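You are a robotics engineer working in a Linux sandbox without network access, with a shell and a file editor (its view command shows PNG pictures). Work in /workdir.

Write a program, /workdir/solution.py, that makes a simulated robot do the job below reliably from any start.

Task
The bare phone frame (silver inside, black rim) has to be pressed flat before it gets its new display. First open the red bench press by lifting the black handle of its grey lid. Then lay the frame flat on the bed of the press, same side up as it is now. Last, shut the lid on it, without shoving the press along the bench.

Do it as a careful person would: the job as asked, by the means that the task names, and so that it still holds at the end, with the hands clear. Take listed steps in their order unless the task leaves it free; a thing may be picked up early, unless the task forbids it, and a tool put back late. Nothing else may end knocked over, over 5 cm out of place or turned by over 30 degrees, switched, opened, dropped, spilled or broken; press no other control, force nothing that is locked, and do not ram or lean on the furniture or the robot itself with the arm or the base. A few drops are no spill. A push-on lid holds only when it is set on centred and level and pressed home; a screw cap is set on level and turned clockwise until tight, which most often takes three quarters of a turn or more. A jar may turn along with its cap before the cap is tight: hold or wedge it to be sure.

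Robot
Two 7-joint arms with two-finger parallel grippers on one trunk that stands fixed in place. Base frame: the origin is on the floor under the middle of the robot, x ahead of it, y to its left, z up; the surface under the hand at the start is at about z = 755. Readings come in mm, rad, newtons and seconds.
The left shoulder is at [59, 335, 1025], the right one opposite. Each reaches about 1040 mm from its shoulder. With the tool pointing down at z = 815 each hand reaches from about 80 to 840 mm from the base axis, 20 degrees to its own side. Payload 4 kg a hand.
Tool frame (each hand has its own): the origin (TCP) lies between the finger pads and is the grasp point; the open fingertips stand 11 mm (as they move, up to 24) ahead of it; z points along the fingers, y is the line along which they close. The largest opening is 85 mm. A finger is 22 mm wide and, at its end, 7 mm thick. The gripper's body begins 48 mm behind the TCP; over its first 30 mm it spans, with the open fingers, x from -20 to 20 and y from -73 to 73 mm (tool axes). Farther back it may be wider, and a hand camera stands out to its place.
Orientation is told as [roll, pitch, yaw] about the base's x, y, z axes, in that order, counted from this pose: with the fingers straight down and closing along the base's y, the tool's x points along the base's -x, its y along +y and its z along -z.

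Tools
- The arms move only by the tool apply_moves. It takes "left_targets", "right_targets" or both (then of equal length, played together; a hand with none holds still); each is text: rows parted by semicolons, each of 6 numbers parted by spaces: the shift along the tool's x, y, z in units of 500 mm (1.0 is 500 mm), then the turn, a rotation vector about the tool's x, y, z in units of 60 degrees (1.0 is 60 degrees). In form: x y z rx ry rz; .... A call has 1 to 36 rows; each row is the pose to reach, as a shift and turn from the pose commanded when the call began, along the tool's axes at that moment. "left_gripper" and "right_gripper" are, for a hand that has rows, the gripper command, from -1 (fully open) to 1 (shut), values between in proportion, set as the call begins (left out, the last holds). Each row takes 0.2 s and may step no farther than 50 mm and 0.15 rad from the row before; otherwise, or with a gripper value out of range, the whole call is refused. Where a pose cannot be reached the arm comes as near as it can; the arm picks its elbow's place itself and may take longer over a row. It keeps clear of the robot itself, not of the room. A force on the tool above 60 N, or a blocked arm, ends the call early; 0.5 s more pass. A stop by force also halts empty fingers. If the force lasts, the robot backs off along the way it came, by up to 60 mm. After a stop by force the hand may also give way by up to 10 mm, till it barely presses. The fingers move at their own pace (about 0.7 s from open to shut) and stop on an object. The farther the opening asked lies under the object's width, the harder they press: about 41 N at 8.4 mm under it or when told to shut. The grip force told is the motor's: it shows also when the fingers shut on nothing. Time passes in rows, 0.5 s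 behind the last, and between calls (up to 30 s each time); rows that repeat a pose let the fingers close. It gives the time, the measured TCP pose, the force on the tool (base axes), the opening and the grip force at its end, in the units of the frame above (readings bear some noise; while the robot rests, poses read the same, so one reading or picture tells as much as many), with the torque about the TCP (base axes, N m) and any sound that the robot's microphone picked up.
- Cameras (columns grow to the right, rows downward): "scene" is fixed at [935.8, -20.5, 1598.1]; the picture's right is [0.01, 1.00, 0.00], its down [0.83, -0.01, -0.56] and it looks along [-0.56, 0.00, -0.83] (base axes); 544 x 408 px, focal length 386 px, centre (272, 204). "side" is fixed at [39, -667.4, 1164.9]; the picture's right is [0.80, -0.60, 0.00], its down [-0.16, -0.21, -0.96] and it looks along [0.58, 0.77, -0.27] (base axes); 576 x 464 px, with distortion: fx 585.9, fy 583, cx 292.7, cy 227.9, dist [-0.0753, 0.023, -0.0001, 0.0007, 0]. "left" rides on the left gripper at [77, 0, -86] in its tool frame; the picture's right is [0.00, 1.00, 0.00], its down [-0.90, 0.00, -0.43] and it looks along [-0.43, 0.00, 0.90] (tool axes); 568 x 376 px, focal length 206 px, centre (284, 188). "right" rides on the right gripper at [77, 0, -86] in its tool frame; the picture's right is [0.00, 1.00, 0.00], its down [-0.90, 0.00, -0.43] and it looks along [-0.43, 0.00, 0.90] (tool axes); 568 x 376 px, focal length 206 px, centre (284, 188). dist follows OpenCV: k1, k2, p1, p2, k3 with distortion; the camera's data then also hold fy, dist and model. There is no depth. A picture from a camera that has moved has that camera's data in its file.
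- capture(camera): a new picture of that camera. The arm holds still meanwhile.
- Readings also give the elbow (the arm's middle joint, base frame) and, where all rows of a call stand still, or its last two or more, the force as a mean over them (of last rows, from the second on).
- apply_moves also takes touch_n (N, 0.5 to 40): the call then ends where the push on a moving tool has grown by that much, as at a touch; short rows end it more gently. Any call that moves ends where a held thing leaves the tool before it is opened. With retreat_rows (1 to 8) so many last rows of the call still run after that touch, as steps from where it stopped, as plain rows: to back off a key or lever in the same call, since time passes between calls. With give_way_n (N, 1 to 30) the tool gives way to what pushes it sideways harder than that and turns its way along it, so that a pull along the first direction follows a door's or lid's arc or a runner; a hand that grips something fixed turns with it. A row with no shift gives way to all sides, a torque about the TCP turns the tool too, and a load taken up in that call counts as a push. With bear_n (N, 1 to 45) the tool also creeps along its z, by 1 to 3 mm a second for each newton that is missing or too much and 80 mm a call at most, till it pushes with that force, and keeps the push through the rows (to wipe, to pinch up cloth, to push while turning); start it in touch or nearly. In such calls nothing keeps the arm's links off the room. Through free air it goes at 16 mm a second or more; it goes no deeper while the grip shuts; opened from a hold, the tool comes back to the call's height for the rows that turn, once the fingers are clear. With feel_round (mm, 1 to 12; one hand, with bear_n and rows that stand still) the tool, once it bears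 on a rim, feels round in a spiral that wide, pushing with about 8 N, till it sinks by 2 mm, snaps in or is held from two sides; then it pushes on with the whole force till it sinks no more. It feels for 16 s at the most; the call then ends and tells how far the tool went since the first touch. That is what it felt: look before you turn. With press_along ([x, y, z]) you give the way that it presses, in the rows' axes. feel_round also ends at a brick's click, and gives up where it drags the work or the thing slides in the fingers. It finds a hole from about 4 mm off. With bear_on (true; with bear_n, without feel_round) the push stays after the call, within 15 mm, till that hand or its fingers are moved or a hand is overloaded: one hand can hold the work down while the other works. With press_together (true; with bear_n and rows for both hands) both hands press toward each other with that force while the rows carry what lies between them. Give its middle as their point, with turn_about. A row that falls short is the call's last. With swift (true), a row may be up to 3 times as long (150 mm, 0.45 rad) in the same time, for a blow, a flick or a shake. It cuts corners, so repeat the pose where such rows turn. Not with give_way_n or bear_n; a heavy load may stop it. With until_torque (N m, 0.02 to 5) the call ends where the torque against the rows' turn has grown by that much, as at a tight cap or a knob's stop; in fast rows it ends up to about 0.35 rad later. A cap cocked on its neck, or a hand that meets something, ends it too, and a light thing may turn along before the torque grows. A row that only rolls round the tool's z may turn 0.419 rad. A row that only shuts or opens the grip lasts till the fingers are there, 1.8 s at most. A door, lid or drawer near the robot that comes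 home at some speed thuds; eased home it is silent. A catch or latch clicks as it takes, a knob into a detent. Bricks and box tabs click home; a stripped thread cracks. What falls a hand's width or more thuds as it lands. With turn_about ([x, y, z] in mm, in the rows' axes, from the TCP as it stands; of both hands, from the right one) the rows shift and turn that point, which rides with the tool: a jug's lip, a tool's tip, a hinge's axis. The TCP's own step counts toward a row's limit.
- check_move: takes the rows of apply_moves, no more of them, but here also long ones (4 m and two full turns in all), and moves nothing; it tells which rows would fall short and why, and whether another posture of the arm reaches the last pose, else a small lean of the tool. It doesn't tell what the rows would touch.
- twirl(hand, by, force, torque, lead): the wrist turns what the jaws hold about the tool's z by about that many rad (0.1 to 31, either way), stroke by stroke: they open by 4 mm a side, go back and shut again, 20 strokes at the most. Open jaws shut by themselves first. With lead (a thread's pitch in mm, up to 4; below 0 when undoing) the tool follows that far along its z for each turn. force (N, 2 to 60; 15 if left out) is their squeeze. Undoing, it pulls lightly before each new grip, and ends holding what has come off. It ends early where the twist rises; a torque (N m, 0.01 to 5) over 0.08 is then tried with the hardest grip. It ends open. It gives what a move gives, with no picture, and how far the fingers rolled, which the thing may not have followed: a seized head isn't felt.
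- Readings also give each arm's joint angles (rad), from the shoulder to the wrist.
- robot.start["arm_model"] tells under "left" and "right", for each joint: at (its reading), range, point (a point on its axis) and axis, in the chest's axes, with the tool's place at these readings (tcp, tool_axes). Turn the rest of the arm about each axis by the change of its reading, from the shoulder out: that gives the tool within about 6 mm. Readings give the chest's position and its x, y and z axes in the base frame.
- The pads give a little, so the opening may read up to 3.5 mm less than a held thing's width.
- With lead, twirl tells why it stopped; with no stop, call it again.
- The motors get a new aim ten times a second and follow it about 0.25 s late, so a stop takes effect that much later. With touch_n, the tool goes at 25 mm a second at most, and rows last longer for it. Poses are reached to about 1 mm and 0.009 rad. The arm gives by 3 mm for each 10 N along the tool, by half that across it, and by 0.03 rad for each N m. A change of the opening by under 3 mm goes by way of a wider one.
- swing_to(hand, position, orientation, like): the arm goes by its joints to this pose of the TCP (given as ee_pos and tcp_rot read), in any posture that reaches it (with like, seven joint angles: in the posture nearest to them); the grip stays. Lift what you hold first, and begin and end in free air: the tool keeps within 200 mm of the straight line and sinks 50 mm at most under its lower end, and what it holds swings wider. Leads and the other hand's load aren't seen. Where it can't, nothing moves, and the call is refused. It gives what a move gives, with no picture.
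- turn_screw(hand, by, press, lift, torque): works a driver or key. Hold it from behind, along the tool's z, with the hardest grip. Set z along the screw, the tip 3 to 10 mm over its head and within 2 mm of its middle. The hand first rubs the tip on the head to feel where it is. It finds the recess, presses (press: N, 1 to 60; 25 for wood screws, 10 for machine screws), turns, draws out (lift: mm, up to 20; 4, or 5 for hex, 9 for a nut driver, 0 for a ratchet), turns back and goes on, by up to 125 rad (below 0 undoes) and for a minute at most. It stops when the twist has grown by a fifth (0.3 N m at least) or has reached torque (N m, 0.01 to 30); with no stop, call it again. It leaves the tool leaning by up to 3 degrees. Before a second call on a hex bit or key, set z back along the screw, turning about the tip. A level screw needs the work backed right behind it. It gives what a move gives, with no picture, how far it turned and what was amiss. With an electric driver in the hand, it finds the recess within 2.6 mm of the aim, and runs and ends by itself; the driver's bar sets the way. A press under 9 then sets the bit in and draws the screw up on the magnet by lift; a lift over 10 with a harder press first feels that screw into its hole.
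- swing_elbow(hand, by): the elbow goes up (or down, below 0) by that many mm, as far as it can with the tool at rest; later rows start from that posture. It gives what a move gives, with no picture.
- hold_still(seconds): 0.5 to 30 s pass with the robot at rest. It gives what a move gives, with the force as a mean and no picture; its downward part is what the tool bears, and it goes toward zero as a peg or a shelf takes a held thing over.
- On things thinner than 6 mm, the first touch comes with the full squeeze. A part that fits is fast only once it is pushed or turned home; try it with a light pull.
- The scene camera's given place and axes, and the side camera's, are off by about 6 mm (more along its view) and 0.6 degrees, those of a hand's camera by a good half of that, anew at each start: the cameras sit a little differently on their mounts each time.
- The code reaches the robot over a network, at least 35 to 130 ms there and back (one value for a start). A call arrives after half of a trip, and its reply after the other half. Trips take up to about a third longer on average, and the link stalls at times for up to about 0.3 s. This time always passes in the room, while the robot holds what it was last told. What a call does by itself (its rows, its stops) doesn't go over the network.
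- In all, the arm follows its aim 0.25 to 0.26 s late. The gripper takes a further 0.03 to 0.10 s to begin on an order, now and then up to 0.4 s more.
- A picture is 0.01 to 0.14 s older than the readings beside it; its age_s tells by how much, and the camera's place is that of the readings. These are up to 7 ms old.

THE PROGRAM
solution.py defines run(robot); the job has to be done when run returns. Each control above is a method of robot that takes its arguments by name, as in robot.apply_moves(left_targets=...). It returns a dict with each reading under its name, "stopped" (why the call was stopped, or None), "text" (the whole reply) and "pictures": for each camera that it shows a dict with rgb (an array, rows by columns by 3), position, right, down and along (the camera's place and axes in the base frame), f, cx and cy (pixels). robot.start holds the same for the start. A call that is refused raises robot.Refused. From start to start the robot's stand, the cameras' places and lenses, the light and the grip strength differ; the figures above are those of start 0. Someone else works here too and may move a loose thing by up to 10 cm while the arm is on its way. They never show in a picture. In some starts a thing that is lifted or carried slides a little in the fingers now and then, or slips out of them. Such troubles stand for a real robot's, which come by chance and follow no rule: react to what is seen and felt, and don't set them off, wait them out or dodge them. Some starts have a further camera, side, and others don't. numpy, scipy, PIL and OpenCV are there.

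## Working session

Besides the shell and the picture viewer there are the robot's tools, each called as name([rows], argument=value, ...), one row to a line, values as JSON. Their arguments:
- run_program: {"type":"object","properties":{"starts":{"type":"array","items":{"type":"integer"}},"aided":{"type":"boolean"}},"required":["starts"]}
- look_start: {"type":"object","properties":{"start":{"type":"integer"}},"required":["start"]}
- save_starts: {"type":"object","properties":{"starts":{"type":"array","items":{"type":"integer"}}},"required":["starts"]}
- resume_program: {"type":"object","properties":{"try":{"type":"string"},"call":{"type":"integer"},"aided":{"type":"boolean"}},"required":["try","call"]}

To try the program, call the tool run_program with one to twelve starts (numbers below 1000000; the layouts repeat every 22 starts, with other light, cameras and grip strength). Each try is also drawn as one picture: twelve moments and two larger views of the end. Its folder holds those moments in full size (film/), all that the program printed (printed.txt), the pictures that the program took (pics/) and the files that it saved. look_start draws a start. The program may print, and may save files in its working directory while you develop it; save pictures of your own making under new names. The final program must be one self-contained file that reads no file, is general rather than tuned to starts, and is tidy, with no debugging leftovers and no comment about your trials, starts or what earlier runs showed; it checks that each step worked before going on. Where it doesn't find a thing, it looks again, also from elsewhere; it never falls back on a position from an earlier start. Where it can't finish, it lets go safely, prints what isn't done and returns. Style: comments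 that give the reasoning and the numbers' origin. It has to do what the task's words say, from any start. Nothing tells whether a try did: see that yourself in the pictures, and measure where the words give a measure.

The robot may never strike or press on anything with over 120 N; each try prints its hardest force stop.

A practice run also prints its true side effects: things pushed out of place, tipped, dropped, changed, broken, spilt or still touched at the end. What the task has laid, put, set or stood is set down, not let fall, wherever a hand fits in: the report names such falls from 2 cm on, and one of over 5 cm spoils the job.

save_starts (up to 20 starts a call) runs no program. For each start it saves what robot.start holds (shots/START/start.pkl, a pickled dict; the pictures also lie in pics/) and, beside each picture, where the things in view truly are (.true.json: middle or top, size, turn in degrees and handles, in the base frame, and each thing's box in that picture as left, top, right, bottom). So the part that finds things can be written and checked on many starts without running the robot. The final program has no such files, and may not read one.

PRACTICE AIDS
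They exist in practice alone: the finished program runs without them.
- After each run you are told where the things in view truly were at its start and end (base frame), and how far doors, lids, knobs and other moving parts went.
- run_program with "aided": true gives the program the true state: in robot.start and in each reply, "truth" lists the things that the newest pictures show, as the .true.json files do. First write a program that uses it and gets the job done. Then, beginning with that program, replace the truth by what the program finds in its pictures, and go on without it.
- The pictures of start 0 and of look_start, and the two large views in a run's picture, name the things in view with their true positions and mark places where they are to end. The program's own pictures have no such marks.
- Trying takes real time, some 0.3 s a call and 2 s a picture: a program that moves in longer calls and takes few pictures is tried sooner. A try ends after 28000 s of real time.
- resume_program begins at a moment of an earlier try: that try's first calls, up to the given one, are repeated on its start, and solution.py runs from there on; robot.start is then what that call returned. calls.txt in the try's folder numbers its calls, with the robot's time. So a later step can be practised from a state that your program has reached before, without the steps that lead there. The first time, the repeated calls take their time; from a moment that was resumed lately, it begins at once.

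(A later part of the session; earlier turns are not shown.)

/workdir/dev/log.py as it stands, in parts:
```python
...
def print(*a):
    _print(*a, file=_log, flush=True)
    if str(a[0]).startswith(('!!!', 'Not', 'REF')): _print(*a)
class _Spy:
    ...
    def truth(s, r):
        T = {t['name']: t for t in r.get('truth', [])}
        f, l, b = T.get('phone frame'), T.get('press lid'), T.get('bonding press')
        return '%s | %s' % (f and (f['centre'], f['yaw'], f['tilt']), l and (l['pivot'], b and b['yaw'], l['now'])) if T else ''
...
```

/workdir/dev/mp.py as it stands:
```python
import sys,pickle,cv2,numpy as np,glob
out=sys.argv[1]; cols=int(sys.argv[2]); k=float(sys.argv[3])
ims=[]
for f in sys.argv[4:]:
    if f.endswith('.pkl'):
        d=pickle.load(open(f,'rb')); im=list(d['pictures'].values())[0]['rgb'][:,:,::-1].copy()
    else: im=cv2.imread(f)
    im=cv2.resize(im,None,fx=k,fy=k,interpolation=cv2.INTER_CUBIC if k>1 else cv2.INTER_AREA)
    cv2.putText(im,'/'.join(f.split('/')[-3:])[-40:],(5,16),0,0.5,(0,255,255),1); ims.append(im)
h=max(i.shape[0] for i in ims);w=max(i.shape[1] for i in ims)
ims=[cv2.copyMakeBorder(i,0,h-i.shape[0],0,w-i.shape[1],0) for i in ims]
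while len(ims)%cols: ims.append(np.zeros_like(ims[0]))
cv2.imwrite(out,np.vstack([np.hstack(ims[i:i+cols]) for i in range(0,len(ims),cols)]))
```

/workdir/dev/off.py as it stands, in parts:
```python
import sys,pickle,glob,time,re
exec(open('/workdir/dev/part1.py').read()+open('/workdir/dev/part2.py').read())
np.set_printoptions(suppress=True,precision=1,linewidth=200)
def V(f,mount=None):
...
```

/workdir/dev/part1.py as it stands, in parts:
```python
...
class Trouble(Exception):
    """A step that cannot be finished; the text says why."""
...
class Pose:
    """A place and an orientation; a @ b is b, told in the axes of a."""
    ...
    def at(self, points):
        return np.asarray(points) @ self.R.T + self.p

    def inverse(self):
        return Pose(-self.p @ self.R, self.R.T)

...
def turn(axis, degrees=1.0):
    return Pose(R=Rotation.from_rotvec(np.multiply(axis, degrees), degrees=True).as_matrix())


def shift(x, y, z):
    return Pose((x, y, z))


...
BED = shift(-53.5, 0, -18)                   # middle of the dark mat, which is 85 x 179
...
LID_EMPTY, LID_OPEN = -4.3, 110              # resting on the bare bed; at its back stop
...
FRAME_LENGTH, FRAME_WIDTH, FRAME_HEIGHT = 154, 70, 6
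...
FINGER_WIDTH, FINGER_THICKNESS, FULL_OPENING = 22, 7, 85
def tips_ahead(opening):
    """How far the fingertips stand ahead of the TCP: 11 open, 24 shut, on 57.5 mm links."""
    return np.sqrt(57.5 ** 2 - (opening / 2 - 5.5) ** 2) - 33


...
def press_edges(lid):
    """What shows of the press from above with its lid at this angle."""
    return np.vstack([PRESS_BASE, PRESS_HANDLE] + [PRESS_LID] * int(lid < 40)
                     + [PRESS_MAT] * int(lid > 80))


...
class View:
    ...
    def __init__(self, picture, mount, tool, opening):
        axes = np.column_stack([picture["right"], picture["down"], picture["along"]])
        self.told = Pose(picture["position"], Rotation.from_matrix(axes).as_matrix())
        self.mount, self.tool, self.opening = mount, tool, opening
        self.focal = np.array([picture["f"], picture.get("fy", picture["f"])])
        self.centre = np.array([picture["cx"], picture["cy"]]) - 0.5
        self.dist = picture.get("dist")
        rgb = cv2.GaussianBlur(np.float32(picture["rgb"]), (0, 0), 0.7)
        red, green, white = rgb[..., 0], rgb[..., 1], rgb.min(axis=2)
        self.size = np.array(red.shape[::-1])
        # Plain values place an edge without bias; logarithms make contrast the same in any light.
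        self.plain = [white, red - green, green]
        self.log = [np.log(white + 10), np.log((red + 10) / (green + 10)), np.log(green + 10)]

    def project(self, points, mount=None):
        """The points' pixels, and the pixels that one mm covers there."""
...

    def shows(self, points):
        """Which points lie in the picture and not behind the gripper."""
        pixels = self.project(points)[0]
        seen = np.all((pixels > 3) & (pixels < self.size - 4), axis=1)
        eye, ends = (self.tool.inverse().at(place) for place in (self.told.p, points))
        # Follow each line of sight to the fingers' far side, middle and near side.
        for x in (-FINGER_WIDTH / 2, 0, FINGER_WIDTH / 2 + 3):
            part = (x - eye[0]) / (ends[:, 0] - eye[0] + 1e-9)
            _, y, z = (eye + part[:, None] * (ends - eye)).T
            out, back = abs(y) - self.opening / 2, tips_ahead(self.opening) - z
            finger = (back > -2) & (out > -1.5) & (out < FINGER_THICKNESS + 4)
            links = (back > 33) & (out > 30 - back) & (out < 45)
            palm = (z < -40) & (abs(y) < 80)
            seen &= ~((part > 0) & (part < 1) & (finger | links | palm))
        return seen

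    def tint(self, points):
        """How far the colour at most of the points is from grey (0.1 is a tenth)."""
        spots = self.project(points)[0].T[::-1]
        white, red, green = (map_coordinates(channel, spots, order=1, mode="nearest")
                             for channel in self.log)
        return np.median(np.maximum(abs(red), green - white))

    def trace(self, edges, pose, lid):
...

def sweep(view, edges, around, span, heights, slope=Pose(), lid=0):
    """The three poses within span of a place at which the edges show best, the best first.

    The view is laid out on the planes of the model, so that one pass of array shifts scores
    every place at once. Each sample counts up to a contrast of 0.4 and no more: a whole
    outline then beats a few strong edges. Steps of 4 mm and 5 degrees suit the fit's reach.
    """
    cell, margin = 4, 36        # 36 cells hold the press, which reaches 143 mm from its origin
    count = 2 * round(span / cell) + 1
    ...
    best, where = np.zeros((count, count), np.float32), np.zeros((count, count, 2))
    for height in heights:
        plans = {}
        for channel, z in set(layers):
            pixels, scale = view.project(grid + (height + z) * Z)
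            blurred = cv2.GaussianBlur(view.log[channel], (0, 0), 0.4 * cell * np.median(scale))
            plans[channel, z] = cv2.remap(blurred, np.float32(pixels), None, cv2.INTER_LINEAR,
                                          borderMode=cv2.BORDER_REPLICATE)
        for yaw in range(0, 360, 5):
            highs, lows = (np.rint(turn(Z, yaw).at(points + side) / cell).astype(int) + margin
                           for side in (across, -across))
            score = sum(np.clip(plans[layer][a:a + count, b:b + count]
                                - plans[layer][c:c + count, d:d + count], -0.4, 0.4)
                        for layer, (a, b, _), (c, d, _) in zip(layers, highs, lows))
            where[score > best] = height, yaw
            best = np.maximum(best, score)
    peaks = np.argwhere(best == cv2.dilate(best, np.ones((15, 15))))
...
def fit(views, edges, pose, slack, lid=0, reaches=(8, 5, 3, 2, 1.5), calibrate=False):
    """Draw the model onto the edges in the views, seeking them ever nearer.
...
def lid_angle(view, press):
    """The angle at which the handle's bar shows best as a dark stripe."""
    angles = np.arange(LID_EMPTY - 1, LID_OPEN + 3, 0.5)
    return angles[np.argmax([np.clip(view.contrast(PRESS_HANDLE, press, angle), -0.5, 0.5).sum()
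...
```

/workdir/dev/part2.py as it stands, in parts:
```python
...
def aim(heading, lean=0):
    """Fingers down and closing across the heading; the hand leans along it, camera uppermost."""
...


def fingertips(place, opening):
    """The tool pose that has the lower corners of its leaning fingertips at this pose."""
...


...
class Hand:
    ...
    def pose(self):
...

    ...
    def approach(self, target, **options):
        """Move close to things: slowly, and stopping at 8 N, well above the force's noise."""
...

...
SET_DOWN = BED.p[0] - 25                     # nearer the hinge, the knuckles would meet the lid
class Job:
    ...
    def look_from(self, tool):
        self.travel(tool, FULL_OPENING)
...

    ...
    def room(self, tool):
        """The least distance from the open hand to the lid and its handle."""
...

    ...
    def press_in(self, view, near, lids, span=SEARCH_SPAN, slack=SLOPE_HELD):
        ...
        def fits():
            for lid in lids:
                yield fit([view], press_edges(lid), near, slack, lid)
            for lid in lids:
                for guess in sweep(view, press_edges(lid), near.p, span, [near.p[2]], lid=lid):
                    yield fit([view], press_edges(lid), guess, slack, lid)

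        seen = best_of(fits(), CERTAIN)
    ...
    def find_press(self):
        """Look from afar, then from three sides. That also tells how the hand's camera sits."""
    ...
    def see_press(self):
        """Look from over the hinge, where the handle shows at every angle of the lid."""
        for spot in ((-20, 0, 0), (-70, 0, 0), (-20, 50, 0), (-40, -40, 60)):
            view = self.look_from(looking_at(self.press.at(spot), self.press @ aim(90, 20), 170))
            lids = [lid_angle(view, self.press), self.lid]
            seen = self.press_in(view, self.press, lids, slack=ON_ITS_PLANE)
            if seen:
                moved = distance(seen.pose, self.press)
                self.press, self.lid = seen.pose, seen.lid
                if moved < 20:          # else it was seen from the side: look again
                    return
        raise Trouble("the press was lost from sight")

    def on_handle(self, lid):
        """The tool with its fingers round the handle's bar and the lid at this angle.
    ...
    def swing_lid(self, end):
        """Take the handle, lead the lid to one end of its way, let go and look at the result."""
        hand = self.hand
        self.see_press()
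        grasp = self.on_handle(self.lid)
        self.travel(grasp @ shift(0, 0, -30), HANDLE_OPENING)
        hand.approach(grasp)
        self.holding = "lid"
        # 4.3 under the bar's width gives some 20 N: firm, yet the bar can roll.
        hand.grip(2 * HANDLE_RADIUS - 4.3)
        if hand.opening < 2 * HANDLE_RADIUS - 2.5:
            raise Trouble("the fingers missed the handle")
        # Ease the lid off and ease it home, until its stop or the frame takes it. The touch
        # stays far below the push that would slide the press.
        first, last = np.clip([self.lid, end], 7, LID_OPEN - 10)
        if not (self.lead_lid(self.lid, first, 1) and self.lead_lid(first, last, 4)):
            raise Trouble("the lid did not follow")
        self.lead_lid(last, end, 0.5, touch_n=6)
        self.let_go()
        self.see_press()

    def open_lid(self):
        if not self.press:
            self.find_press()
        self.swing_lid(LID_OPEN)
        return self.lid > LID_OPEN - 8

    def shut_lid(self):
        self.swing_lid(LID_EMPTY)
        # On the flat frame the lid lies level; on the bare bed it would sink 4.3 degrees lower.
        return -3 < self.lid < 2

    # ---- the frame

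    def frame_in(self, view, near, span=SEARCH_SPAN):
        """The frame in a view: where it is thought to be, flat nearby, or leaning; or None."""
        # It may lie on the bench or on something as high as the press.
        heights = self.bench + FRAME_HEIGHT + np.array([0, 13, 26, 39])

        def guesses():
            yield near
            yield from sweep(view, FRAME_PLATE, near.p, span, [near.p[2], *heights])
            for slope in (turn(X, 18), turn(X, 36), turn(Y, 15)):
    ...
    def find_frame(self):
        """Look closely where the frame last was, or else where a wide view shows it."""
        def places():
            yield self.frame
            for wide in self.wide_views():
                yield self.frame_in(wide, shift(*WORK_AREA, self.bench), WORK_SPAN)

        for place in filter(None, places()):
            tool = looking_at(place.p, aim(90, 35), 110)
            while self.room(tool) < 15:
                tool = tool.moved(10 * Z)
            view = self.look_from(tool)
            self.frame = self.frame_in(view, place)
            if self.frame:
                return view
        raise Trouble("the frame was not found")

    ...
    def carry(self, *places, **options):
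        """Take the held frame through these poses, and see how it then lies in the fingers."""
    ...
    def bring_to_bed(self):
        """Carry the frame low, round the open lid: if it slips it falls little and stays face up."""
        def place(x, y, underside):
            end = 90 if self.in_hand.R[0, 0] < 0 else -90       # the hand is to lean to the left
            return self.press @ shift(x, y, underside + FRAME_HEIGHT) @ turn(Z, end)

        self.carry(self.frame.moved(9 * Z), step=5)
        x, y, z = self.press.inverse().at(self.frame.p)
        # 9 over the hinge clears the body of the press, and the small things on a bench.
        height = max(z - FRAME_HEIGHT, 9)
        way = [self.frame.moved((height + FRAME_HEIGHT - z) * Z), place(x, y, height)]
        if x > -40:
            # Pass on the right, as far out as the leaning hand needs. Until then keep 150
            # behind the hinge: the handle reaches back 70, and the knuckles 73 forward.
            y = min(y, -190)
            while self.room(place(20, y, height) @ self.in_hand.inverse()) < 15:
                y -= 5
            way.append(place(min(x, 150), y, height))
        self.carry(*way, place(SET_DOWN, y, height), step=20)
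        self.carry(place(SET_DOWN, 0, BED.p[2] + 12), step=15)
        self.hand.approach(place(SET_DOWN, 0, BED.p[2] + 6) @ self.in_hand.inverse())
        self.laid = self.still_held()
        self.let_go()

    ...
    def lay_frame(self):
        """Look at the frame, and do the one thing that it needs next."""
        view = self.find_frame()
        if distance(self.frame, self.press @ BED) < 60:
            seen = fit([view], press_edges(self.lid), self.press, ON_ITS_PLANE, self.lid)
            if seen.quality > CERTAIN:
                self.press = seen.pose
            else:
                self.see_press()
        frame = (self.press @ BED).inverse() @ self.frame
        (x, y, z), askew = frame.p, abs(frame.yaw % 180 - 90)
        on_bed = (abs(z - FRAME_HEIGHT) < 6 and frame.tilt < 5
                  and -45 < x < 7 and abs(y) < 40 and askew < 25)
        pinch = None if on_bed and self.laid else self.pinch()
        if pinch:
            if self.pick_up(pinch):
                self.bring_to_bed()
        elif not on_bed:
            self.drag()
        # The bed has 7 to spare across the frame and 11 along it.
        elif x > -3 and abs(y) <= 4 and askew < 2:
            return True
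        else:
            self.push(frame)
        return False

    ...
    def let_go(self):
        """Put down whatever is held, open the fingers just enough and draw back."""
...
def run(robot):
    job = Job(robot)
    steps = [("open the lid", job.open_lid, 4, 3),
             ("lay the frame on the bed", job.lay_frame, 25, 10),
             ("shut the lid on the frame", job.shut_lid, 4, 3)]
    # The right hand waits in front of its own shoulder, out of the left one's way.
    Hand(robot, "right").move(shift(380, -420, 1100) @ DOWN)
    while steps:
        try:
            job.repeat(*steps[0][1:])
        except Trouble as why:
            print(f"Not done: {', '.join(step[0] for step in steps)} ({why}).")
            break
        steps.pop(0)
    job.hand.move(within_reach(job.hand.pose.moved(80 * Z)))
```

```bash
cd /workdir && awk '/#### DROP 55/{f=1} f' runs/011_start0/log.txt | grep -vE "^      (sweep)" | cut -c1-290 | sed -n 18,85p
```

```text
   pic v28 left look<carry<bring_to_bed<_bring2<lay_frame<_r TRUE ([521.0, -180.0, 778.0], 90.0, 19) | ([467.0, 10.0, 792.0], -90.0, 110.0)
      fit frame [ 520.4 -179.8  780.2] yaw 89.8 tilt 17.7 roll -17.6 q 0.96
 151.4 move<carry<bring_to_bed<_bring2<lay_frame    n13 [ 388.3 -182.8  823.9] rot[-1. 24. 89.] F[-1.  1.  0.] w70.4 g41 q[ 0.7  0.8 -0.3  1.6 -0.1  0.5  0.8]  
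   pic v29 left look<carry<bring_to_bed<_bring2<lay_frame<_r TRUE ([389.0, -180.0, 805.0], 90.0, 2) | ([467.0, 10.0, 792.0], -90.0, 110.0)
      fit frame [ 389.5 -180.3  806.9] yaw 89.7 tilt 0.3 roll -0.1 q 0.96
 155.3 move<carry<bring_to_bed<_bring2<lay_frame    n13 [386.5   8.3 807.8] rot[-1. 24. 90.] F[-0. -0. -1.] w70.4 g41 q[ 0.2  0.7 -0.5  2.1 -0.1  0.2  1.1]  
   pic v30 left look<carry<bring_to_bed<_bring2<lay_frame<_r TRUE ([387.0, 11.0, 789.0], 90.0, 2) | ([467.0, 10.0, 792.0], -90.0, 110.0)
      fit frame [388.1  10.5 791.1] yaw 89.9 tilt 0.4 roll 0.4 q 0.96
 156.7 move<approach<bring_to_bed<_bring2<lay_frame n1  [387.4   8.5 803.3] rot[-1. 24. 90.] F[ 0.  0. -1.] w70.4 g40 q[ 0.2  0.7 -0.5  2.1 -0.1  0.2  1.1]  
 157.9 move<let_go<bring_to_bed<_bring2<lay_frame   n10 [388.4   7.  797.1] rot[-1. 24. 90.] F[1. 1. 1.] w70.4 g40 q[ 0.2  0.7 -0.5  2.1 -0.1  0.2  1.1] STOP:row 3 (left hand): the force on the tool changed by as much as was asked; the c 
 159.6 grip<let_go<bring_to_bed<_bring2<lay_frame   n4  [387.5   7.9 797.2] rot[-1. 24. 90.] F[0. 1. 0.] w77.9 g0 q[ 0.2  0.7 -0.5  2.1 -0.1  0.2  1.1]  
 161.1 move<travel<travel<look_from<find_frame<lay_ n4  [387.1   5.7 932.1] rot[-1. 24. 90.] F[-0.  0. -0.] w77.9 g0 q[ 0.1  0.4 -0.6  1.9 -0.2  0.6  1.1]  
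 162.5 move<travel<travel<look_from<find_frame<lay_ n2  [390.2  74.6 934.7] rot[-0. 35. 90.] F[-0.  0. -0.] w85.2 g0 q[-0.4  0.5 -0.9  2.1 -0.4  0.5  1.5]  
 165.9 move<approach<travel<travel<look_from<find_f n7  [389.9  72.2 872.2] rot[ 0. 35. 90.] F[ 1. -0.  0.] w85.2 g0 q[-0.4  0.6 -0.8  2.2 -0.4  0.3  1.6]  
   pic v31 left look<look_from<find_frame<lay_frame<_rep2 TRUE ([387.0, 10.0, 778.0], 90.0, 0) | ([467.0, 10.0, 792.0], -90.0, 110.0)
      fit frame [387.5  10.2 782.2] yaw 90.3 tilt 0.8 roll -0.1 q 0.98
      fit press [467.6   9.3 791.7] yaw -0.0 tilt 0.0 lid 119.8 q 0.53 
 167.5 move<travel<travel<look_from<see_press<lay_f n2  [389.2  71.4 933.3] rot[-0. 35. 90.] F[-0.  0.  0.] w85.2 g0 q[-0.4  0.5 -0.9  2.1 -0.4  0.5  1.6]  
 168.7 move<travel<travel<look_from<see_press<lay_f n3  [446.9  69.4 953.5] rot[ 0. 20. 90.] F[-0. -1.  0.] w85.2 g0 q[-0.   0.4 -0.6  1.8 -0.1  0.8  1.2]  
   pic v32 left look<look_from<see_press<lay_frame<_rep2 TRUE ([387.0, 10.0, 778.0], 90.0, 0) | ([467.0, 10.0, 792.0], -90.0, 110.0)
      fit press [467.4  10.  791.7] yaw 0.1 tilt 0.0 lid 108.6 q 0.58 
      fit press [467.4  10.  791.7] yaw 0.1 tilt 0.0 lid 108.6 q 0.58 
      fit press [359.8  10.  791.7] yaw 180.0 tilt 0.0 lid 98.5 q 0.67 
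 175.5 move<travel<travel<look_from<see_press<lay_f n26 [430.8 -38.8 949.2] rot[  0.  20. -77.] F[0. 0. 0.] w85.2 g0 q[ 0.5  1.2 -1.4  1.   1.1  2.   3.1]  ['left hand out of reach, approached as far as the arm can: row 25 (row 25: joint 6, 7 at its end (1 is at the shoulder); short by 5.0
   pic v33 left look<look_from<see_press<lay_frame<_rep2 TRUE ([387.0, 10.0, 778.0], 90.0, 0) | ([467.0, 10.0, 792.0], -90.0, 110.0)
      fit press [360.5   9.9 791.7] yaw 180.0 tilt 0.0 lid 57.0 q 0.89 
 181.5 move<travel<travel<drag<_drag2<lay_frame     n24 [387.6  12.  934.2] rot[ 0. 30. 90.] F[-0.  0.  0.] w0.2 g33 q[-0.3  0.6 -1.1  2.   0.2  0.5  0.8]  
 186.4 move<approach<travel<travel<drag<_drag2      n11 [387.7  12.5 828.9] rot[-0. 30. 90.] F[0. 0. 1.] w0.2 g33 q[-0.1  0.8 -0.8  2.1  0.4  0.2  0.7]  
 189.2 move<drag<_drag2<lay_frame<_rep2             n16 [387.3  11.9 804.1] rot[ 0. 30. 90.] F[ 0. -0.  0.] w0.2 g31 q[-0.1  0.8 -0.8  2.1  0.4  0.2  0.7] STOP:row 11 (left hand): the force on the tool changed by as much as was asked; the  
 191.6 move<drag<_drag2<lay_frame<_rep2             n9  [412.2  12.6 804.1] rot[ 0. 30. 90.] F[-2. -0.  6.] w0.2 g31 q[-0.1  0.8 -0.8  2.   0.4  0.2  0.8]  
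 193.0 move<travel<travel<look_from<find_frame<lay_ n4  [411.2  14.2 934.4] rot[-0. 30. 90.] F[-1.  0.  0.] w0.2 g33 q[-0.3  0.6 -1.1  1.9  0.2  0.6  0.8]  
 194.0 move<travel<travel<look_from<find_frame<lay_ n2  [412.9  71.4 934.3] rot[-0. 35. 90.] F[ 0.  1. -1.] w85.4 g0 q[-0.6  0.7 -1.2  2.   0.2  0.6  1. ]  
 195.5 move<approach<travel<travel<look_from<find_f n3  [412.9  73.5 910.9] rot[ 0. 35. 90.] F[-0.  0. -1.] w84.7 g0 q[-0.6  0.7 -1.2  2.   0.2  0.5  1. ]  
   pic v34 left look<look_from<find_frame<lay_frame<_rep2 TRUE ([408.0, 10.0, 778.0], 90.0, 0) | ([467.0, 10.0, 792.0], -90.0, 110.0)
      fit frame [407.7  10.2 782.4] yaw 90.1 tilt 0.8 roll 0.3 q 0.96
      fit press [362.1   9.5 791.7] yaw 179.9 tilt 0.0 lid 51.5 q 0.77 
 196.9 move<travel<travel<drag<_drag2<lay_frame     n1  [413.5  74.3 935.2] rot[ 0. 35. 90.] F[ 1. -0. -0.] w84.7 g0 q[-0.6  0.7 -1.2  2.   0.2  0.6  1. ]  
 198.5 move<travel<travel<drag<_drag2<lay_frame     n2  [407.4  12.7 934.7] rot[ 0. 30. 90.] F[-1. -0.  0.] w0.1 g34 q[-0.3  0.6 -1.1  1.9  0.2  0.6  0.8]  
 203.3 move<approach<travel<travel<drag<_drag2      n11 [407.   12.  828.5] rot[ 0. 30. 90.] F[-0. -0.  1.] w0.1 g33 q[-0.1  0.8 -0.8  2.   0.4  0.3  0.8]  
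 205.9 move<drag<_drag2<lay_frame<_rep2             n15 [407.9  12.3 804.3] rot[ 0. 30. 90.] F[-1.  0.  2.] w0.1 g31 q[-0.1  0.8 -0.8  2.   0.4  0.2  0.8] STOP:row 10 (left hand): the force on the tool changed by as much as was asked; the  
 208.3 move<drag<_drag2<lay_frame<_rep2             n9  [421.9  11.6 805.9] rot[ 0. 30. 91.] F[-18.   2.   9.] w0.1 g31 q[-0.1  0.8 -0.8  2.   0.4  0.2  0.8]  
 209.8 move<travel<travel<look_from<find_frame<lay_ n4  [432.1  13.2 933.3] rot[ 0. 30. 90.] F[-0. -0. -1.] w0.1 g33 q[-0.3  0.7 -1.1  1.9  0.2  0.6  0.8]  
 210.8 move<travel<travel<look_from<find_frame<lay_ n2  [432.2  71.7 935.2] rot[-0. 35. 90.] F[0. 1. 1.] w84.7 g0 q[-0.6  0.7 -1.2  1.9  0.2  0.6  1. ]  
 212.3 move<approach<travel<travel<look_from<find_f n3  [433.3  73.5 911.9] rot[ 0. 35. 90.] F[ 0. -0.  0.] w85.2 g0 q[-0.5  0.8 -1.2  2.   0.2  0.5  1. ]  
   pic v35 left look<look_from<find_frame<lay_frame<_rep2 TRUE ([420.0, 9.0, 778.0], 90.0, 0) | ([467.0, 10.0, 792.0], -90.0, 110.0)
      fit frame [420.7   9.3 782.8] yaw 89.8 tilt 0.9 roll 0.8 q 1.00
      fit press [360.8  10.2 791.7] yaw 179.6 tilt 0.0 lid 52.8 q 0.53 
 213.7 move<travel<travel<look_from<see_press<lay_f n1  [435.   73.  933.7] rot[ 0. 35. 90.] F[-0.  0. -0.] w85.2 g0 q[-0.6  0.7 -1.2  1.9  0.2  0.6  1. ]  
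 219.5 move<travel<travel<look_from<see_press<lay_f n26 [379.9 -47.4 951.1] rot[  0.  20. -90.] F[-0. -0.  0.] w85.2 g0 q[ 0.5  1.2 -1.5  1.1  1.2  2.1  3.1]  
   pic v36 left look<look_from<see_press<lay_frame<_rep2 TRUE ([420.0, 9.0, 778.0], 90.0, 0) | ([467.0, 10.0, 792.0], -90.0, 110.0)
      fit press [363.1  10.2 791.7] yaw 179.8 tilt 0.0 lid -16.0 q 0.33 
      fit press [363.4  10.1 791.7] yaw 179.8 tilt 0.0 lid 55.3 q 0.98 
 221.0 move<travel<travel<push<lay_frame            n14 [380.  -47.8 950.8] rot[  0.  20. -90.] F[1. 0. 0.] w60.6 g0 q[ 0.5  1.2 -1.5  1.1  1.2  2.1  3.1]  ['left hand out of reach, approached as far as the arm can: row 1 (row 1: joint 6, 7 at its end (1 is at the shoulder); short by 9.0 m
!!! TROUBLE the arm was stopped on its way
 227.6 move<travel<travel<look_from<find_frame<lay_ n26 [419.5  71.7 935.4] rot[-0. 35. 90.] F[ 1. -1. -0.] w85.6 g0 q[-0.6  0.7 -1.2  2.   0.2  0.6  1. ]  
 229.8 move<approach<travel<travel<look_from<find_f n3  [421.2  72.6 912.9] rot[ 0. 35. 90.] F[-0.  1.  1.] w85.6 g0 q[-0.5  0.7 -1.2  2.   0.2  0.5  1. ]  
   pic v37 left look<look_from<find_frame<lay_frame<_rep2 TRUE ([420.0, 9.0, 778.0], 90.0, 0) | ([467.0, 10.0, 792.0], -90.0, 110.0)
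      fit frame [420.6   9.  783. ] yaw 89.9 tilt 1.3 roll 0.7 q 0.93
      fit press [361.8  10.  791.7] yaw 179.6 tilt 0.0 lid 50.2 q 0.74 
 231.3 move<travel<travel<push<lay_frame            n1  [421.3  74.1 935.5] rot[ 0. 35. 90.] F[ 1.  0. -0.] w85.6 g0 q[-0.6  0.7 -1.2  2.   0.2  0.6  1. ]  
 234.9 move<travel<travel<push<lay_frame            n14 [475.2   8.2 934. ] rot[ -0.   0. 180.] F[ 0. -0. -0.] w60.4 g0 q[ 0.5  0.6 -0.3  1.4  0.2  1.2 -0.8]  
 237.7 move<approach<travel<travel<push<lay_frame   n14 [474.3   7.6 890. ] rot[  0.   0. 180.] F[-1.  1.  2.] w60.4 g0 q[ 0.5  0.7 -0.3  1.4  0.2  1.  -0.8] STOP:row 6 (left hand): the force on the tool changed by as much as was asked; the c 
!!! TROUBLE the hand met something in its way
 238.8 move<travel<travel<look_from<find_frame<lay_ n2  [474.3   7.2 935.5] rot[  0.   0. 180.] F[-0.  0. -1.] w60.4 g0 q[ 0.5  0.6 -0.3  1.4  0.2  1.2 -0.8]  
 242.2 move<travel<travel<look_from<find_frame<lay_ n14 [421.5  73.1 933.8] rot[-1. 35. 90.] F[-0. -0. -0.] w85.4 g0 q[-0.6  0.7 -1.2  2.   0.1  0.6  1.1]  
 243.6 move<approach<travel<travel<look_from<find_f n3  [420.6  72.3 912.8] rot[ 0. 35. 90.] F[-0. -1.  0.] w85.4 g0 q[-0.5  0.7 -1.1  2.   0.2  0.5  1.1]  
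   pic v38 left look<look_from<find_frame<lay_frame<_rep2 TRUE ([420.0, 9.0, 778.0], 90.0, 0) | ([467.0, 10.0, 792.0], -90.0, 110.0)
      fit frame [420.7   9.1 783.1] yaw 89.8 tilt 0.9 roll 0.6 q 1.00
```

```bash
cd /workdir && awk '/#### DROP 100/{f=1} /#### DROP -78/{f=0} f' runs/011_start4/log.txt | grep -vE "^      (sweep)" | cut -c1-200; python - <<'E'
exec(open('/workdir/dev/off.py').read())
class J(Job):
    def __init__(s): s.press=Pose(); s.lid=108.5
j=J()
for y in (-190,-205,-220,-235):
    print(y,[(x,round(j.room(fingertips(shift(x,y,9)@aim(90,35),70)))) for x in (150,120,90,60,40,20,0,-20,-50,-78)])
E
python dev/mp.py /tmp/m.png 2 1.3 runs/011_start4/v2[2-5]_left.pkl
```

```text
#### DROP 100 -190
 101.2 move<travel<travel<look_from<find_frame<lay_ n2  [ 516.9 -227.4  933.6] rot[-1. 35. 89.] F[ 1. -1. -0.] w85.1 g0 q[ 0.6  0.8 -0.3  1.2 -0.3  0.8  1.1]  
 102.1 move<travel<travel<look_from<find_frame<lay_ n2  [ 516.5 -166.4  934.3] rot[ 0. 36. 90.] F[-0. -1. -0.] w85.1 g0 q[ 0.4  0.8 -0.3  1.3 -0.4  0.7  1.2]  
 104.2 move<approach<travel<travel<look_from<find_f n4  [ 516.7 -167.7  896.6] rot[ 0. 35. 90.] F[-0. -1.  0.] w85.1 g0 q[ 0.4  0.8 -0.3  1.4 -0.4  0.7  1.2]  
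   pic v19 left look<look_from<find_frame<lay_frame<_rep2 TRUE ([516.0, -229.0, 779.0], 90.0, 2) | ([417.0, -40.0, 792.0], -90.0, 110.0)
      fit frame [ 515.2 -228.1  782.7] yaw 89.8 tilt 1.7 roll -0.8 q 1.00
 108.2 move<approach<pick_up<lay_frame<_rep2        n9  [ 514.4 -229.5  844.6] rot[-1. 36. 89.] F[-0. -1.  0.] w80.0 g0 q[ 0.5  0.9 -0.3  1.3 -0.4  0.6  1.2]  
   pic v20 left look<pick_up<lay_frame<_rep2 TRUE ([516.0, -229.0, 779.0], 90.0, 2) | ([417.0, -40.0, 792.0], -90.0, 110.0)
      fit frame [ 515.9 -228.1  782.5] yaw 89.9 tilt 3.0 roll -1.9 q 0.74
 110.5 move<approach<pick_up<lay_frame<_rep2        n4  [ 514.7 -227.9  808.8] rot[-2. 37. 89.] F[-0.  0. -0.] w80.0 g0 q[ 0.5  1.  -0.4  1.3 -0.4  0.5  1.3]  
   pic v21 left look<pick_up<lay_frame<_rep2 TRUE ([516.0, -229.0, 779.0], 90.0, 2) | ([417.0, -40.0, 792.0], -90.0, 110.0)
      fit frame [ 515.9 -228.4  781.2] yaw 89.8 tilt 1.9 roll -0.4 q 1.00
 111.5 move<approach<pick_up<lay_frame<_rep2        n1  [ 516.  -229.8  804.7] rot[-1. 37. 89.] F[-0.  0. -1.] w80.0 g0 q[ 0.5  1.  -0.4  1.3 -0.4  0.5  1.3]  
 113.9 move<pick_up<lay_frame<_rep2                 n9  [ 514.6 -229.9  786.4] rot[-1. 37. 89.] F[-0. -0. -0.] w80.0 g0 q[ 0.5  1.1 -0.4  1.3 -0.4  0.5  1.3]  
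 114.6 move<pick_up<lay_frame<_rep2                 n1  [ 516.4 -227.   789.9] rot[-1. 37. 89.] F[0. 0. 0.] w80.0 g0 q[ 0.5  1.  -0.4  1.3 -0.4  0.5  1.3]  
 116.2 grip<pick_up<lay_frame<_rep2                 n4  [ 516.4 -226.8  790.3] rot[-0. 37. 90.] F[-1. -1. -0.] w70.5 g31 q[ 0.5  1.1 -0.4  1.3 -0.4  0.5  1.3]  
 117.2 move<carry<_bring2<lay_frame<_rep2           n2  [ 516.6 -226.4  800.1] rot[-0. 37. 90.] F[ 1. -0. -0.] w70.5 g31 q[ 0.5  1.  -0.4  1.3 -0.4  0.5  1.3]  
   pic v22 left look<carry<_bring2<lay_frame<_rep2 TRUE ([517.0, -229.0, 789.0], 90.0, 3) | ([417.0, -40.0, 792.0], -90.0, 110.0)
      fit frame [ 517.4 -228.5  790. ] yaw 90.2 tilt 2.5 roll -0.9 q 0.96
   in hand [-4.5 -0.8  9.3] roll 0.011359069235961111
 121.4 move<carry<_bring2<lay_frame<_rep2           n16 [ 337.8 -160.   810.8] rot[ 1. 35. 90.] F[ 1. -2.  0.] w70.5 g31 q[ 0.4  0.8 -0.6  1.9 -0.4  0.1  1.2]  ['heard: thud']
   pic v23 left look<carry<_bring2<lay_frame<_rep2 TRUE ([338.0, -162.0, 799.0], 90.0, 1) | ([417.0, -40.0, 792.0], -90.0, -4.0)
      fit frame [ 338.6 -161.1  800.5] yaw 89.8 tilt 0.3 roll 0.2 q 0.96
 123.6 grip<_bring2<lay_frame<_rep2                 n4  [ 339.2 -159.1  810.6] rot[ 1. 35. 90.] F[-0.  0.  1.] w85.4 g0 q[ 0.4  0.8 -0.6  1.9 -0.4  0.1  1.2]  
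 124.6 move<_bring2<lay_frame<_rep2                 n2  [ 337.7 -158.4  850.1] rot[ 1. 35. 90.] F[ 0. -1. -0.] w85.4 g0 q[ 0.5  0.7 -0.5  1.9 -0.5  0.2  1.2]  
   pic v24 left _bring2<lay_frame<_rep2 TRUE ([338.0, -163.0, 783.0], 91.0, 18) | ([417.0, -40.0, 792.0], -90.0, -4.0)
-190 [(150, 62), (120, 41), (90, 27), (60, 12), (40, 6), (20, 5), (0, 7), (-20, 18), (-50, 30), (-78, 44)]
-205 [(150, 73), (120, 52), (90, 37), (60, 21), (40, 17), (20, 16), (0, 17), (-20, 30), (-50, 44), (-78, 55)]
-220 [(150, 83), (120, 65), (90, 48), (60, 32), (40, 28), (20, 28), (0, 28), (-20, 37), (-50, 53), (-78, 68)]
-235 [(150, 94), (120, 74), (90, 59), (60, 44), (40, 40), (20, 40), (0, 40), (-20, 47), (-50, 63), (-78, 81)]
```

View /tmp/m.png

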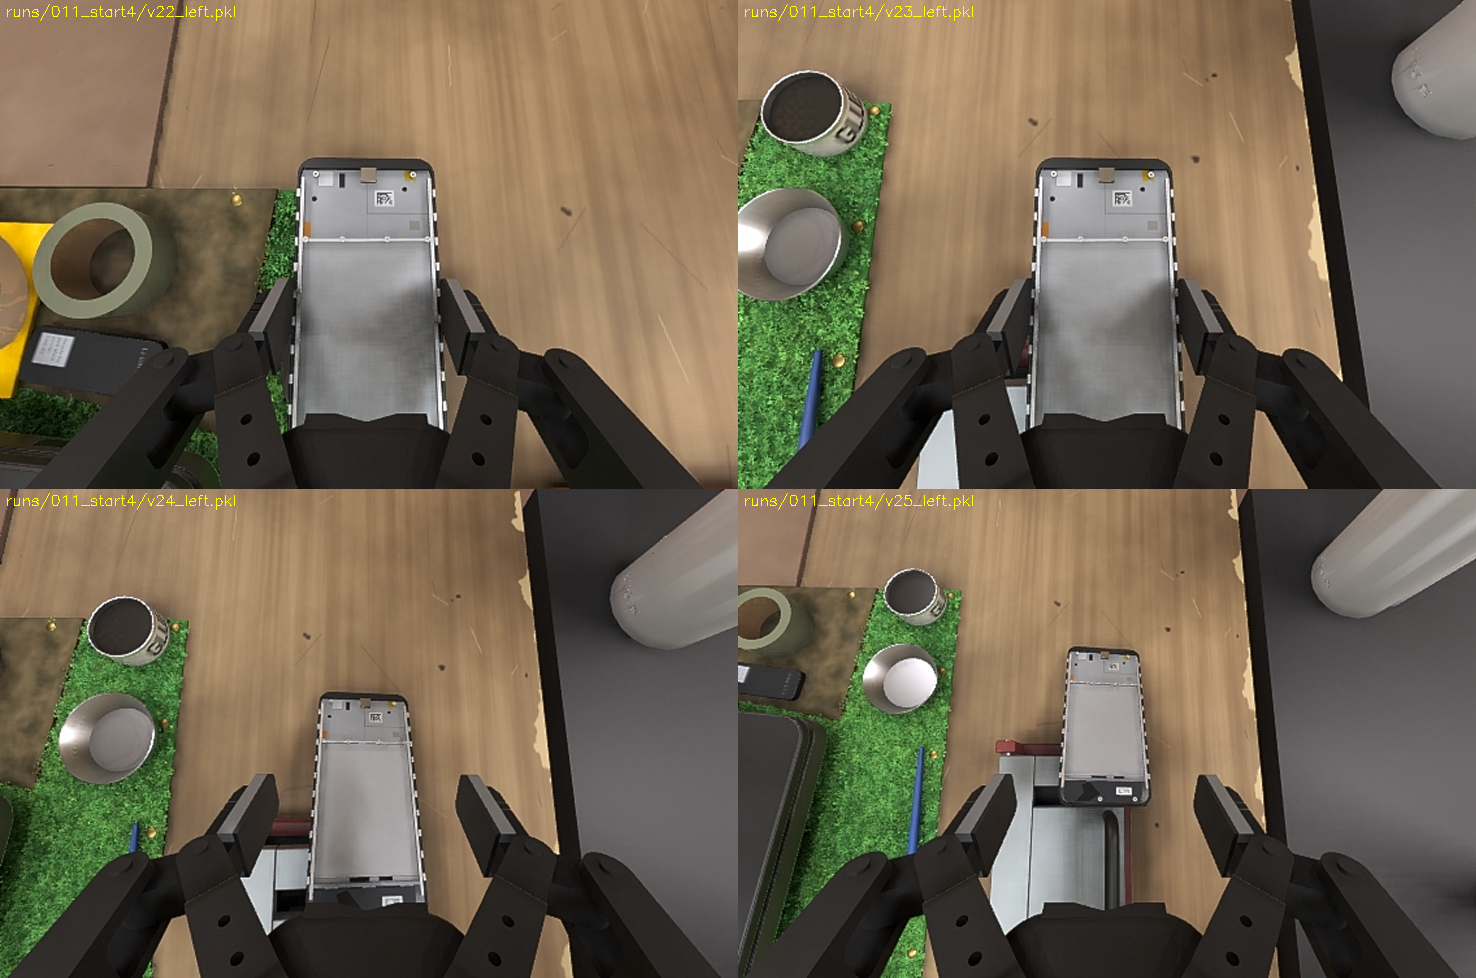

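```bash
cd /workdir && python - <<'E'
exec(open('/workdir/dev/off.py').read())
T={}
for f in sorted(glob.glob('runs/011_start0/v0*.pkl')+glob.glob('runs/011_start0/v1[0-3]*.pkl')):
    for n,t in V(f).truth.items(): T.setdefault(n,t)
for n,t in T.items():
    if 'size' in t and 'centre' in t: print(n,np.subtract(t['centre'],(467,10,0)),t['size'],t.get('yaw'),t.get('foot_top_z'))
# plan view of the route
im=np.full((640,760,3),255,np.uint8); P=lambda p:(int(p[0]+220),int(260-p[1]))
for n,t in T.items():
    if 'size' in t and 'centre' in t:
        c=np.subtract(t['centre'],(467,10,0)); a,b=t['size'][0]/2,t['size'][1]/2
        pts=(Pose(c)@turn(Z,t.get('yaw') or 0)).at([(a,b,0),(-a,b,0),(-a,-b,0),(a,-b,0)])
        cv2.polylines(im,[np.array([P(p) for p in pts])],True,(0,0,200) if t['foot_top_z'][1]>800 else (120,120,120),1); cv2.putText(im,n[:12],P(c),0,.35,(0,0,0))
for k in np.linspace(0,1,9):
    c=np.array([278,10])*(1-k)+k*np.array([150,-230]); cv2.rectangle(im,P(c+(-35,-77)),P(c+(35,77)),(200,100,0),1)
cv2.imwrite('/tmp/m.png',im)
E
```

```text
phone frame [278.  10. 795.] [154.0, 70.0, 6.0] 90.0 [792.0, 798.0]
steel tweezers [106. 100. 763.] [120.0, 4.0, 7.0] 86.0 [760.0, 767.0]
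blue glue brush [ 88. -29. 763.] [137.0, 7.0, 7.0] 92.0 [759.0, 768.0]
bonding press [-54.   0. 777.] [200.0, 124.0, 44.0] -90.0 [755.0, 799.0]
grey laptop [312.  57. 771.] [377.0, 256.0, 22.0] 85.0 [760.0, 783.0]
wireless charging pad [ 113. -560.  770.] [100.0, 120.0, 30.0] -90.0 [755.0, 784.0]
steel screw dish [ 110. -160.  768.] [68.0, 66.0, 15.0] 90.0 [760.0, 775.0]
spray head [ 334. -215.  884.] [90.0, 32.0, 223.0] 128.0 [772.0, 995.0]
glue tin [ 108. -245.  769.] [50.0, 50.0, 18.0] -90.0 [760.0, 778.0]
small black battery [ 250. -160.  762.] [30.0, 75.0, 5.0] 82.0 [760.0, 765.0]
tape roll [ 245. -215.  770.] [62.0, 62.0, 20.0] 90.0 [760.0, 780.0]
glass cleaner bottle [ 323. -200.  856.] [83.0, 53.0, 186.0] 128.0 [763.0, 949.0]
printed card sleeve [459.  -6. 761.] [70.0, 19.0, 1.0] 87.0 [760.0, 761.0]
steel opening strip [459.  -7. 761.] [117.0, 17.0, 1.0] 87.0 [760.0, 761.0]
new phone display [513. 116. 761.] [150.0, 66.0, 2.0] 97.0 [760.0, 762.0]
clear tape strip [516. 121. 762.] [12.0, 44.0, 0.0] 97.0 [762.0, 763.0]
orange toothbrush [470. -74. 766.] [193.0, 19.0, 12.0] 108.0 [759.0, 774.0]
yellow screen guard pack [ 380. -192.  761.] [98.0, 178.0, 3.0] 88.0 [760.0, 763.0]
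```

View /tmp/m.png

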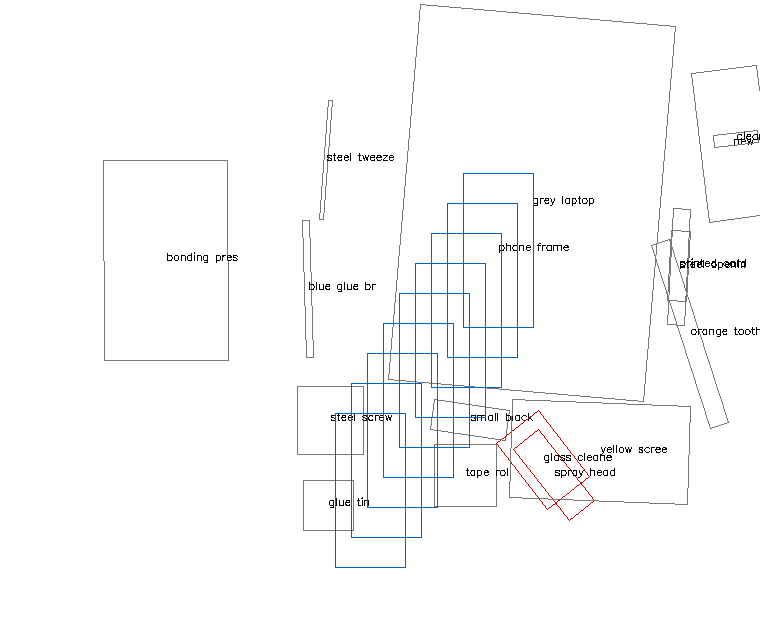

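```bash
cd /workdir && python - <<'E'
s=open('dev/part1.py').read()
s=s.replace('''        self.dist = picture.get("dist")
''','''        self.dist = picture.get("dist")
        self.cover = None       # the pose of a phone frame that hides what lies under it
''')
a=s.index("    def shows(self, points):"); b=s.index("    def tint(self")
s=s[:a]+'''    def shows(self, points):
        """Which points lie in the picture, and not behind the gripper or the covering frame."""
        def crossing(pose, axis, level):
            """Whether and where the lines of sight cross a plane, told in the pose's axes."""
            eye, ends = pose.inverse().at(self.told.p), pose.inverse().at(points)
            part = (level - eye[axis]) / (ends[:, axis] - eye[axis] + 1e-9)
            return (part > 0) & (part < 1), (eye + part[:, None] * (ends - eye)).T

        pixels = self.project(points)[0]
        seen = np.all((pixels > 3) & (pixels < self.size - 4), axis=1)
        for level in (-FINGER_WIDTH / 2, 0, FINGER_WIDTH / 2 + 3):
            crosses, (_, y, z) = crossing(self.tool, 0, level)
            out, back = abs(y) - self.opening / 2, tips_ahead(self.opening) - z
            finger = (back > -2) & (out > -1.5) & (out < FINGER_THICKNESS + 4)
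            links = (back > 33) & (out > 30 - back) & (out < 45)
            palm = (z < -40) & (abs(y) < 80)
            seen &= ~(crosses & (finger | links | palm))
        if self.cover:
            crosses, (x, y, _) = crossing(self.cover, 2, 0)
            seen &= ~(crosses & (abs(x) < FRAME_LENGTH / 2 + 4) & (abs(y) < FRAME_WIDTH / 2 + 4))
        return seen

'''+s[b:]
s=s.replace("def sweep(view, edges, around, span, heights, slope=Pose(), lid=0):","def sweep(view, edges, around, span, heights, slope=Pose(), lid=0, turned=180):")
s=s.replace("for yaw in range(0, 360, 5):","for yaw in range(-turned, turned, 5):")
open('dev/part1.py','w').write(s)

s=open('dev/part2.py').read()
s=s.replace('''            for lid in lids:
                for guess in sweep(view, press_edges(lid), near.p, span, [near.p[2]], lid=lid):
                    yield fit([view], press_edges(lid), guess, slack, lid)
''','''            for lid in lids:
                # Its outline is much the same from behind; but it stands to be worked from here.
                for guess in sweep(view, press_edges(lid), near.p, span, [near.p[2]], lid=lid,
                                   turned=60):
                    yield fit([view], press_edges(lid), guess, slack, lid)
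''')
s=s.replace('''            lids = [lid_angle(view, self.press), self.lid]
''','''            view.cover = self.frame
            lids = [lid_angle(view, self.press), self.lid]
''')
s=s.replace('''        """Take the handle, lead the lid to one end of its way, let go and look at the result."""
        hand = self.hand
        self.see_press()
        grasp = self.on_handle(self.lid)
''','''        """Take the handle, lead the lid to one end of its way and let go."""
        hand, grasp = self.hand, self.on_handle(self.lid)
''')
a=s.index("        self.let_go()\n        self.see_press()\n"); b=s.index("    # ---- the frame")
s=s[:a]+'''        self.let_go()

    def open_lid(self):
        """True if a look shows the lid open; if not, open it."""
        if not self.press:
            self.find_press()
        self.see_press()
        if self.lid > LID_OPEN - 8:
            return True
        self.swing_lid(LID_OPEN)
        return False

    def shut_lid(self):
        """True if a look shows the lid shut on the frame; if it is open, shut it."""
        self.see_press()
        # On the flat frame the lid lies level; on the bare bed it sinks 4.3 degrees lower.
        if self.lid < LID_EMPTY + 1:
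            raise Trouble("the frame is not under the lid")
        if self.lid < 2:
            return True
        self.swing_lid(LID_EMPTY)
        return False

'''+s[b:]
s=s.replace('''            view = self.look_from(tool)
            self.frame = self.frame_in(view, place)
            if self.frame:
                return view
''','''            self.frame = self.frame_in(self.look_from(tool), place)
            if self.frame:
                return
''')
a=s.index("        view = self.find_frame()\n"); b=s.index("        frame = (self.press @ BED).inverse() @ self.frame")
s=s[:a]+'''        if not self.open_lid():
            return False
        self.find_frame()
'''+s[b:]
a=s.index("        if x > -40:\n"); b=s.index("        self.hand.approach(place(SET_DOWN")
s=s[:a]+'''        if x > SET_DOWN + 10:
            # Pass on the right, with 30 between the lid and the leaning hand: a brush would
            # tip the lid shut. Until then keep 150 behind the hinge, as the handle reaches back
            # 70 and the knuckles 73 forward. Tall things may stand farther out, so the bend
            # begins no more than 100 before that.
            way.append(place(min(x, 250), y, height))
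            y = min(y, -190)
            while self.room(place(20, y, height) @ self.in_hand.inverse()) < 30:
                y -= 5
            way.append(place(min(x, 150), y, height))
        self.carry(*way, place(SET_DOWN, y, height), step=20)
        self.carry(place(SET_DOWN, 0, BED.p[2] + 12), step=15, touch_n=8)
'''+s[b:]
s=s.replace('''("open the lid", job.open_lid, 4, 3)''','''("open the lid", job.open_lid, 6, 3)''').replace("job.shut_lid, 4, 3","job.shut_lid, 6, 3")
open('dev/part2.py','w').write(s)
E
grep -n "x > SET_DOWN" dev/part2.py
```

```text
383:        if x > SET_DOWN + 10:
```

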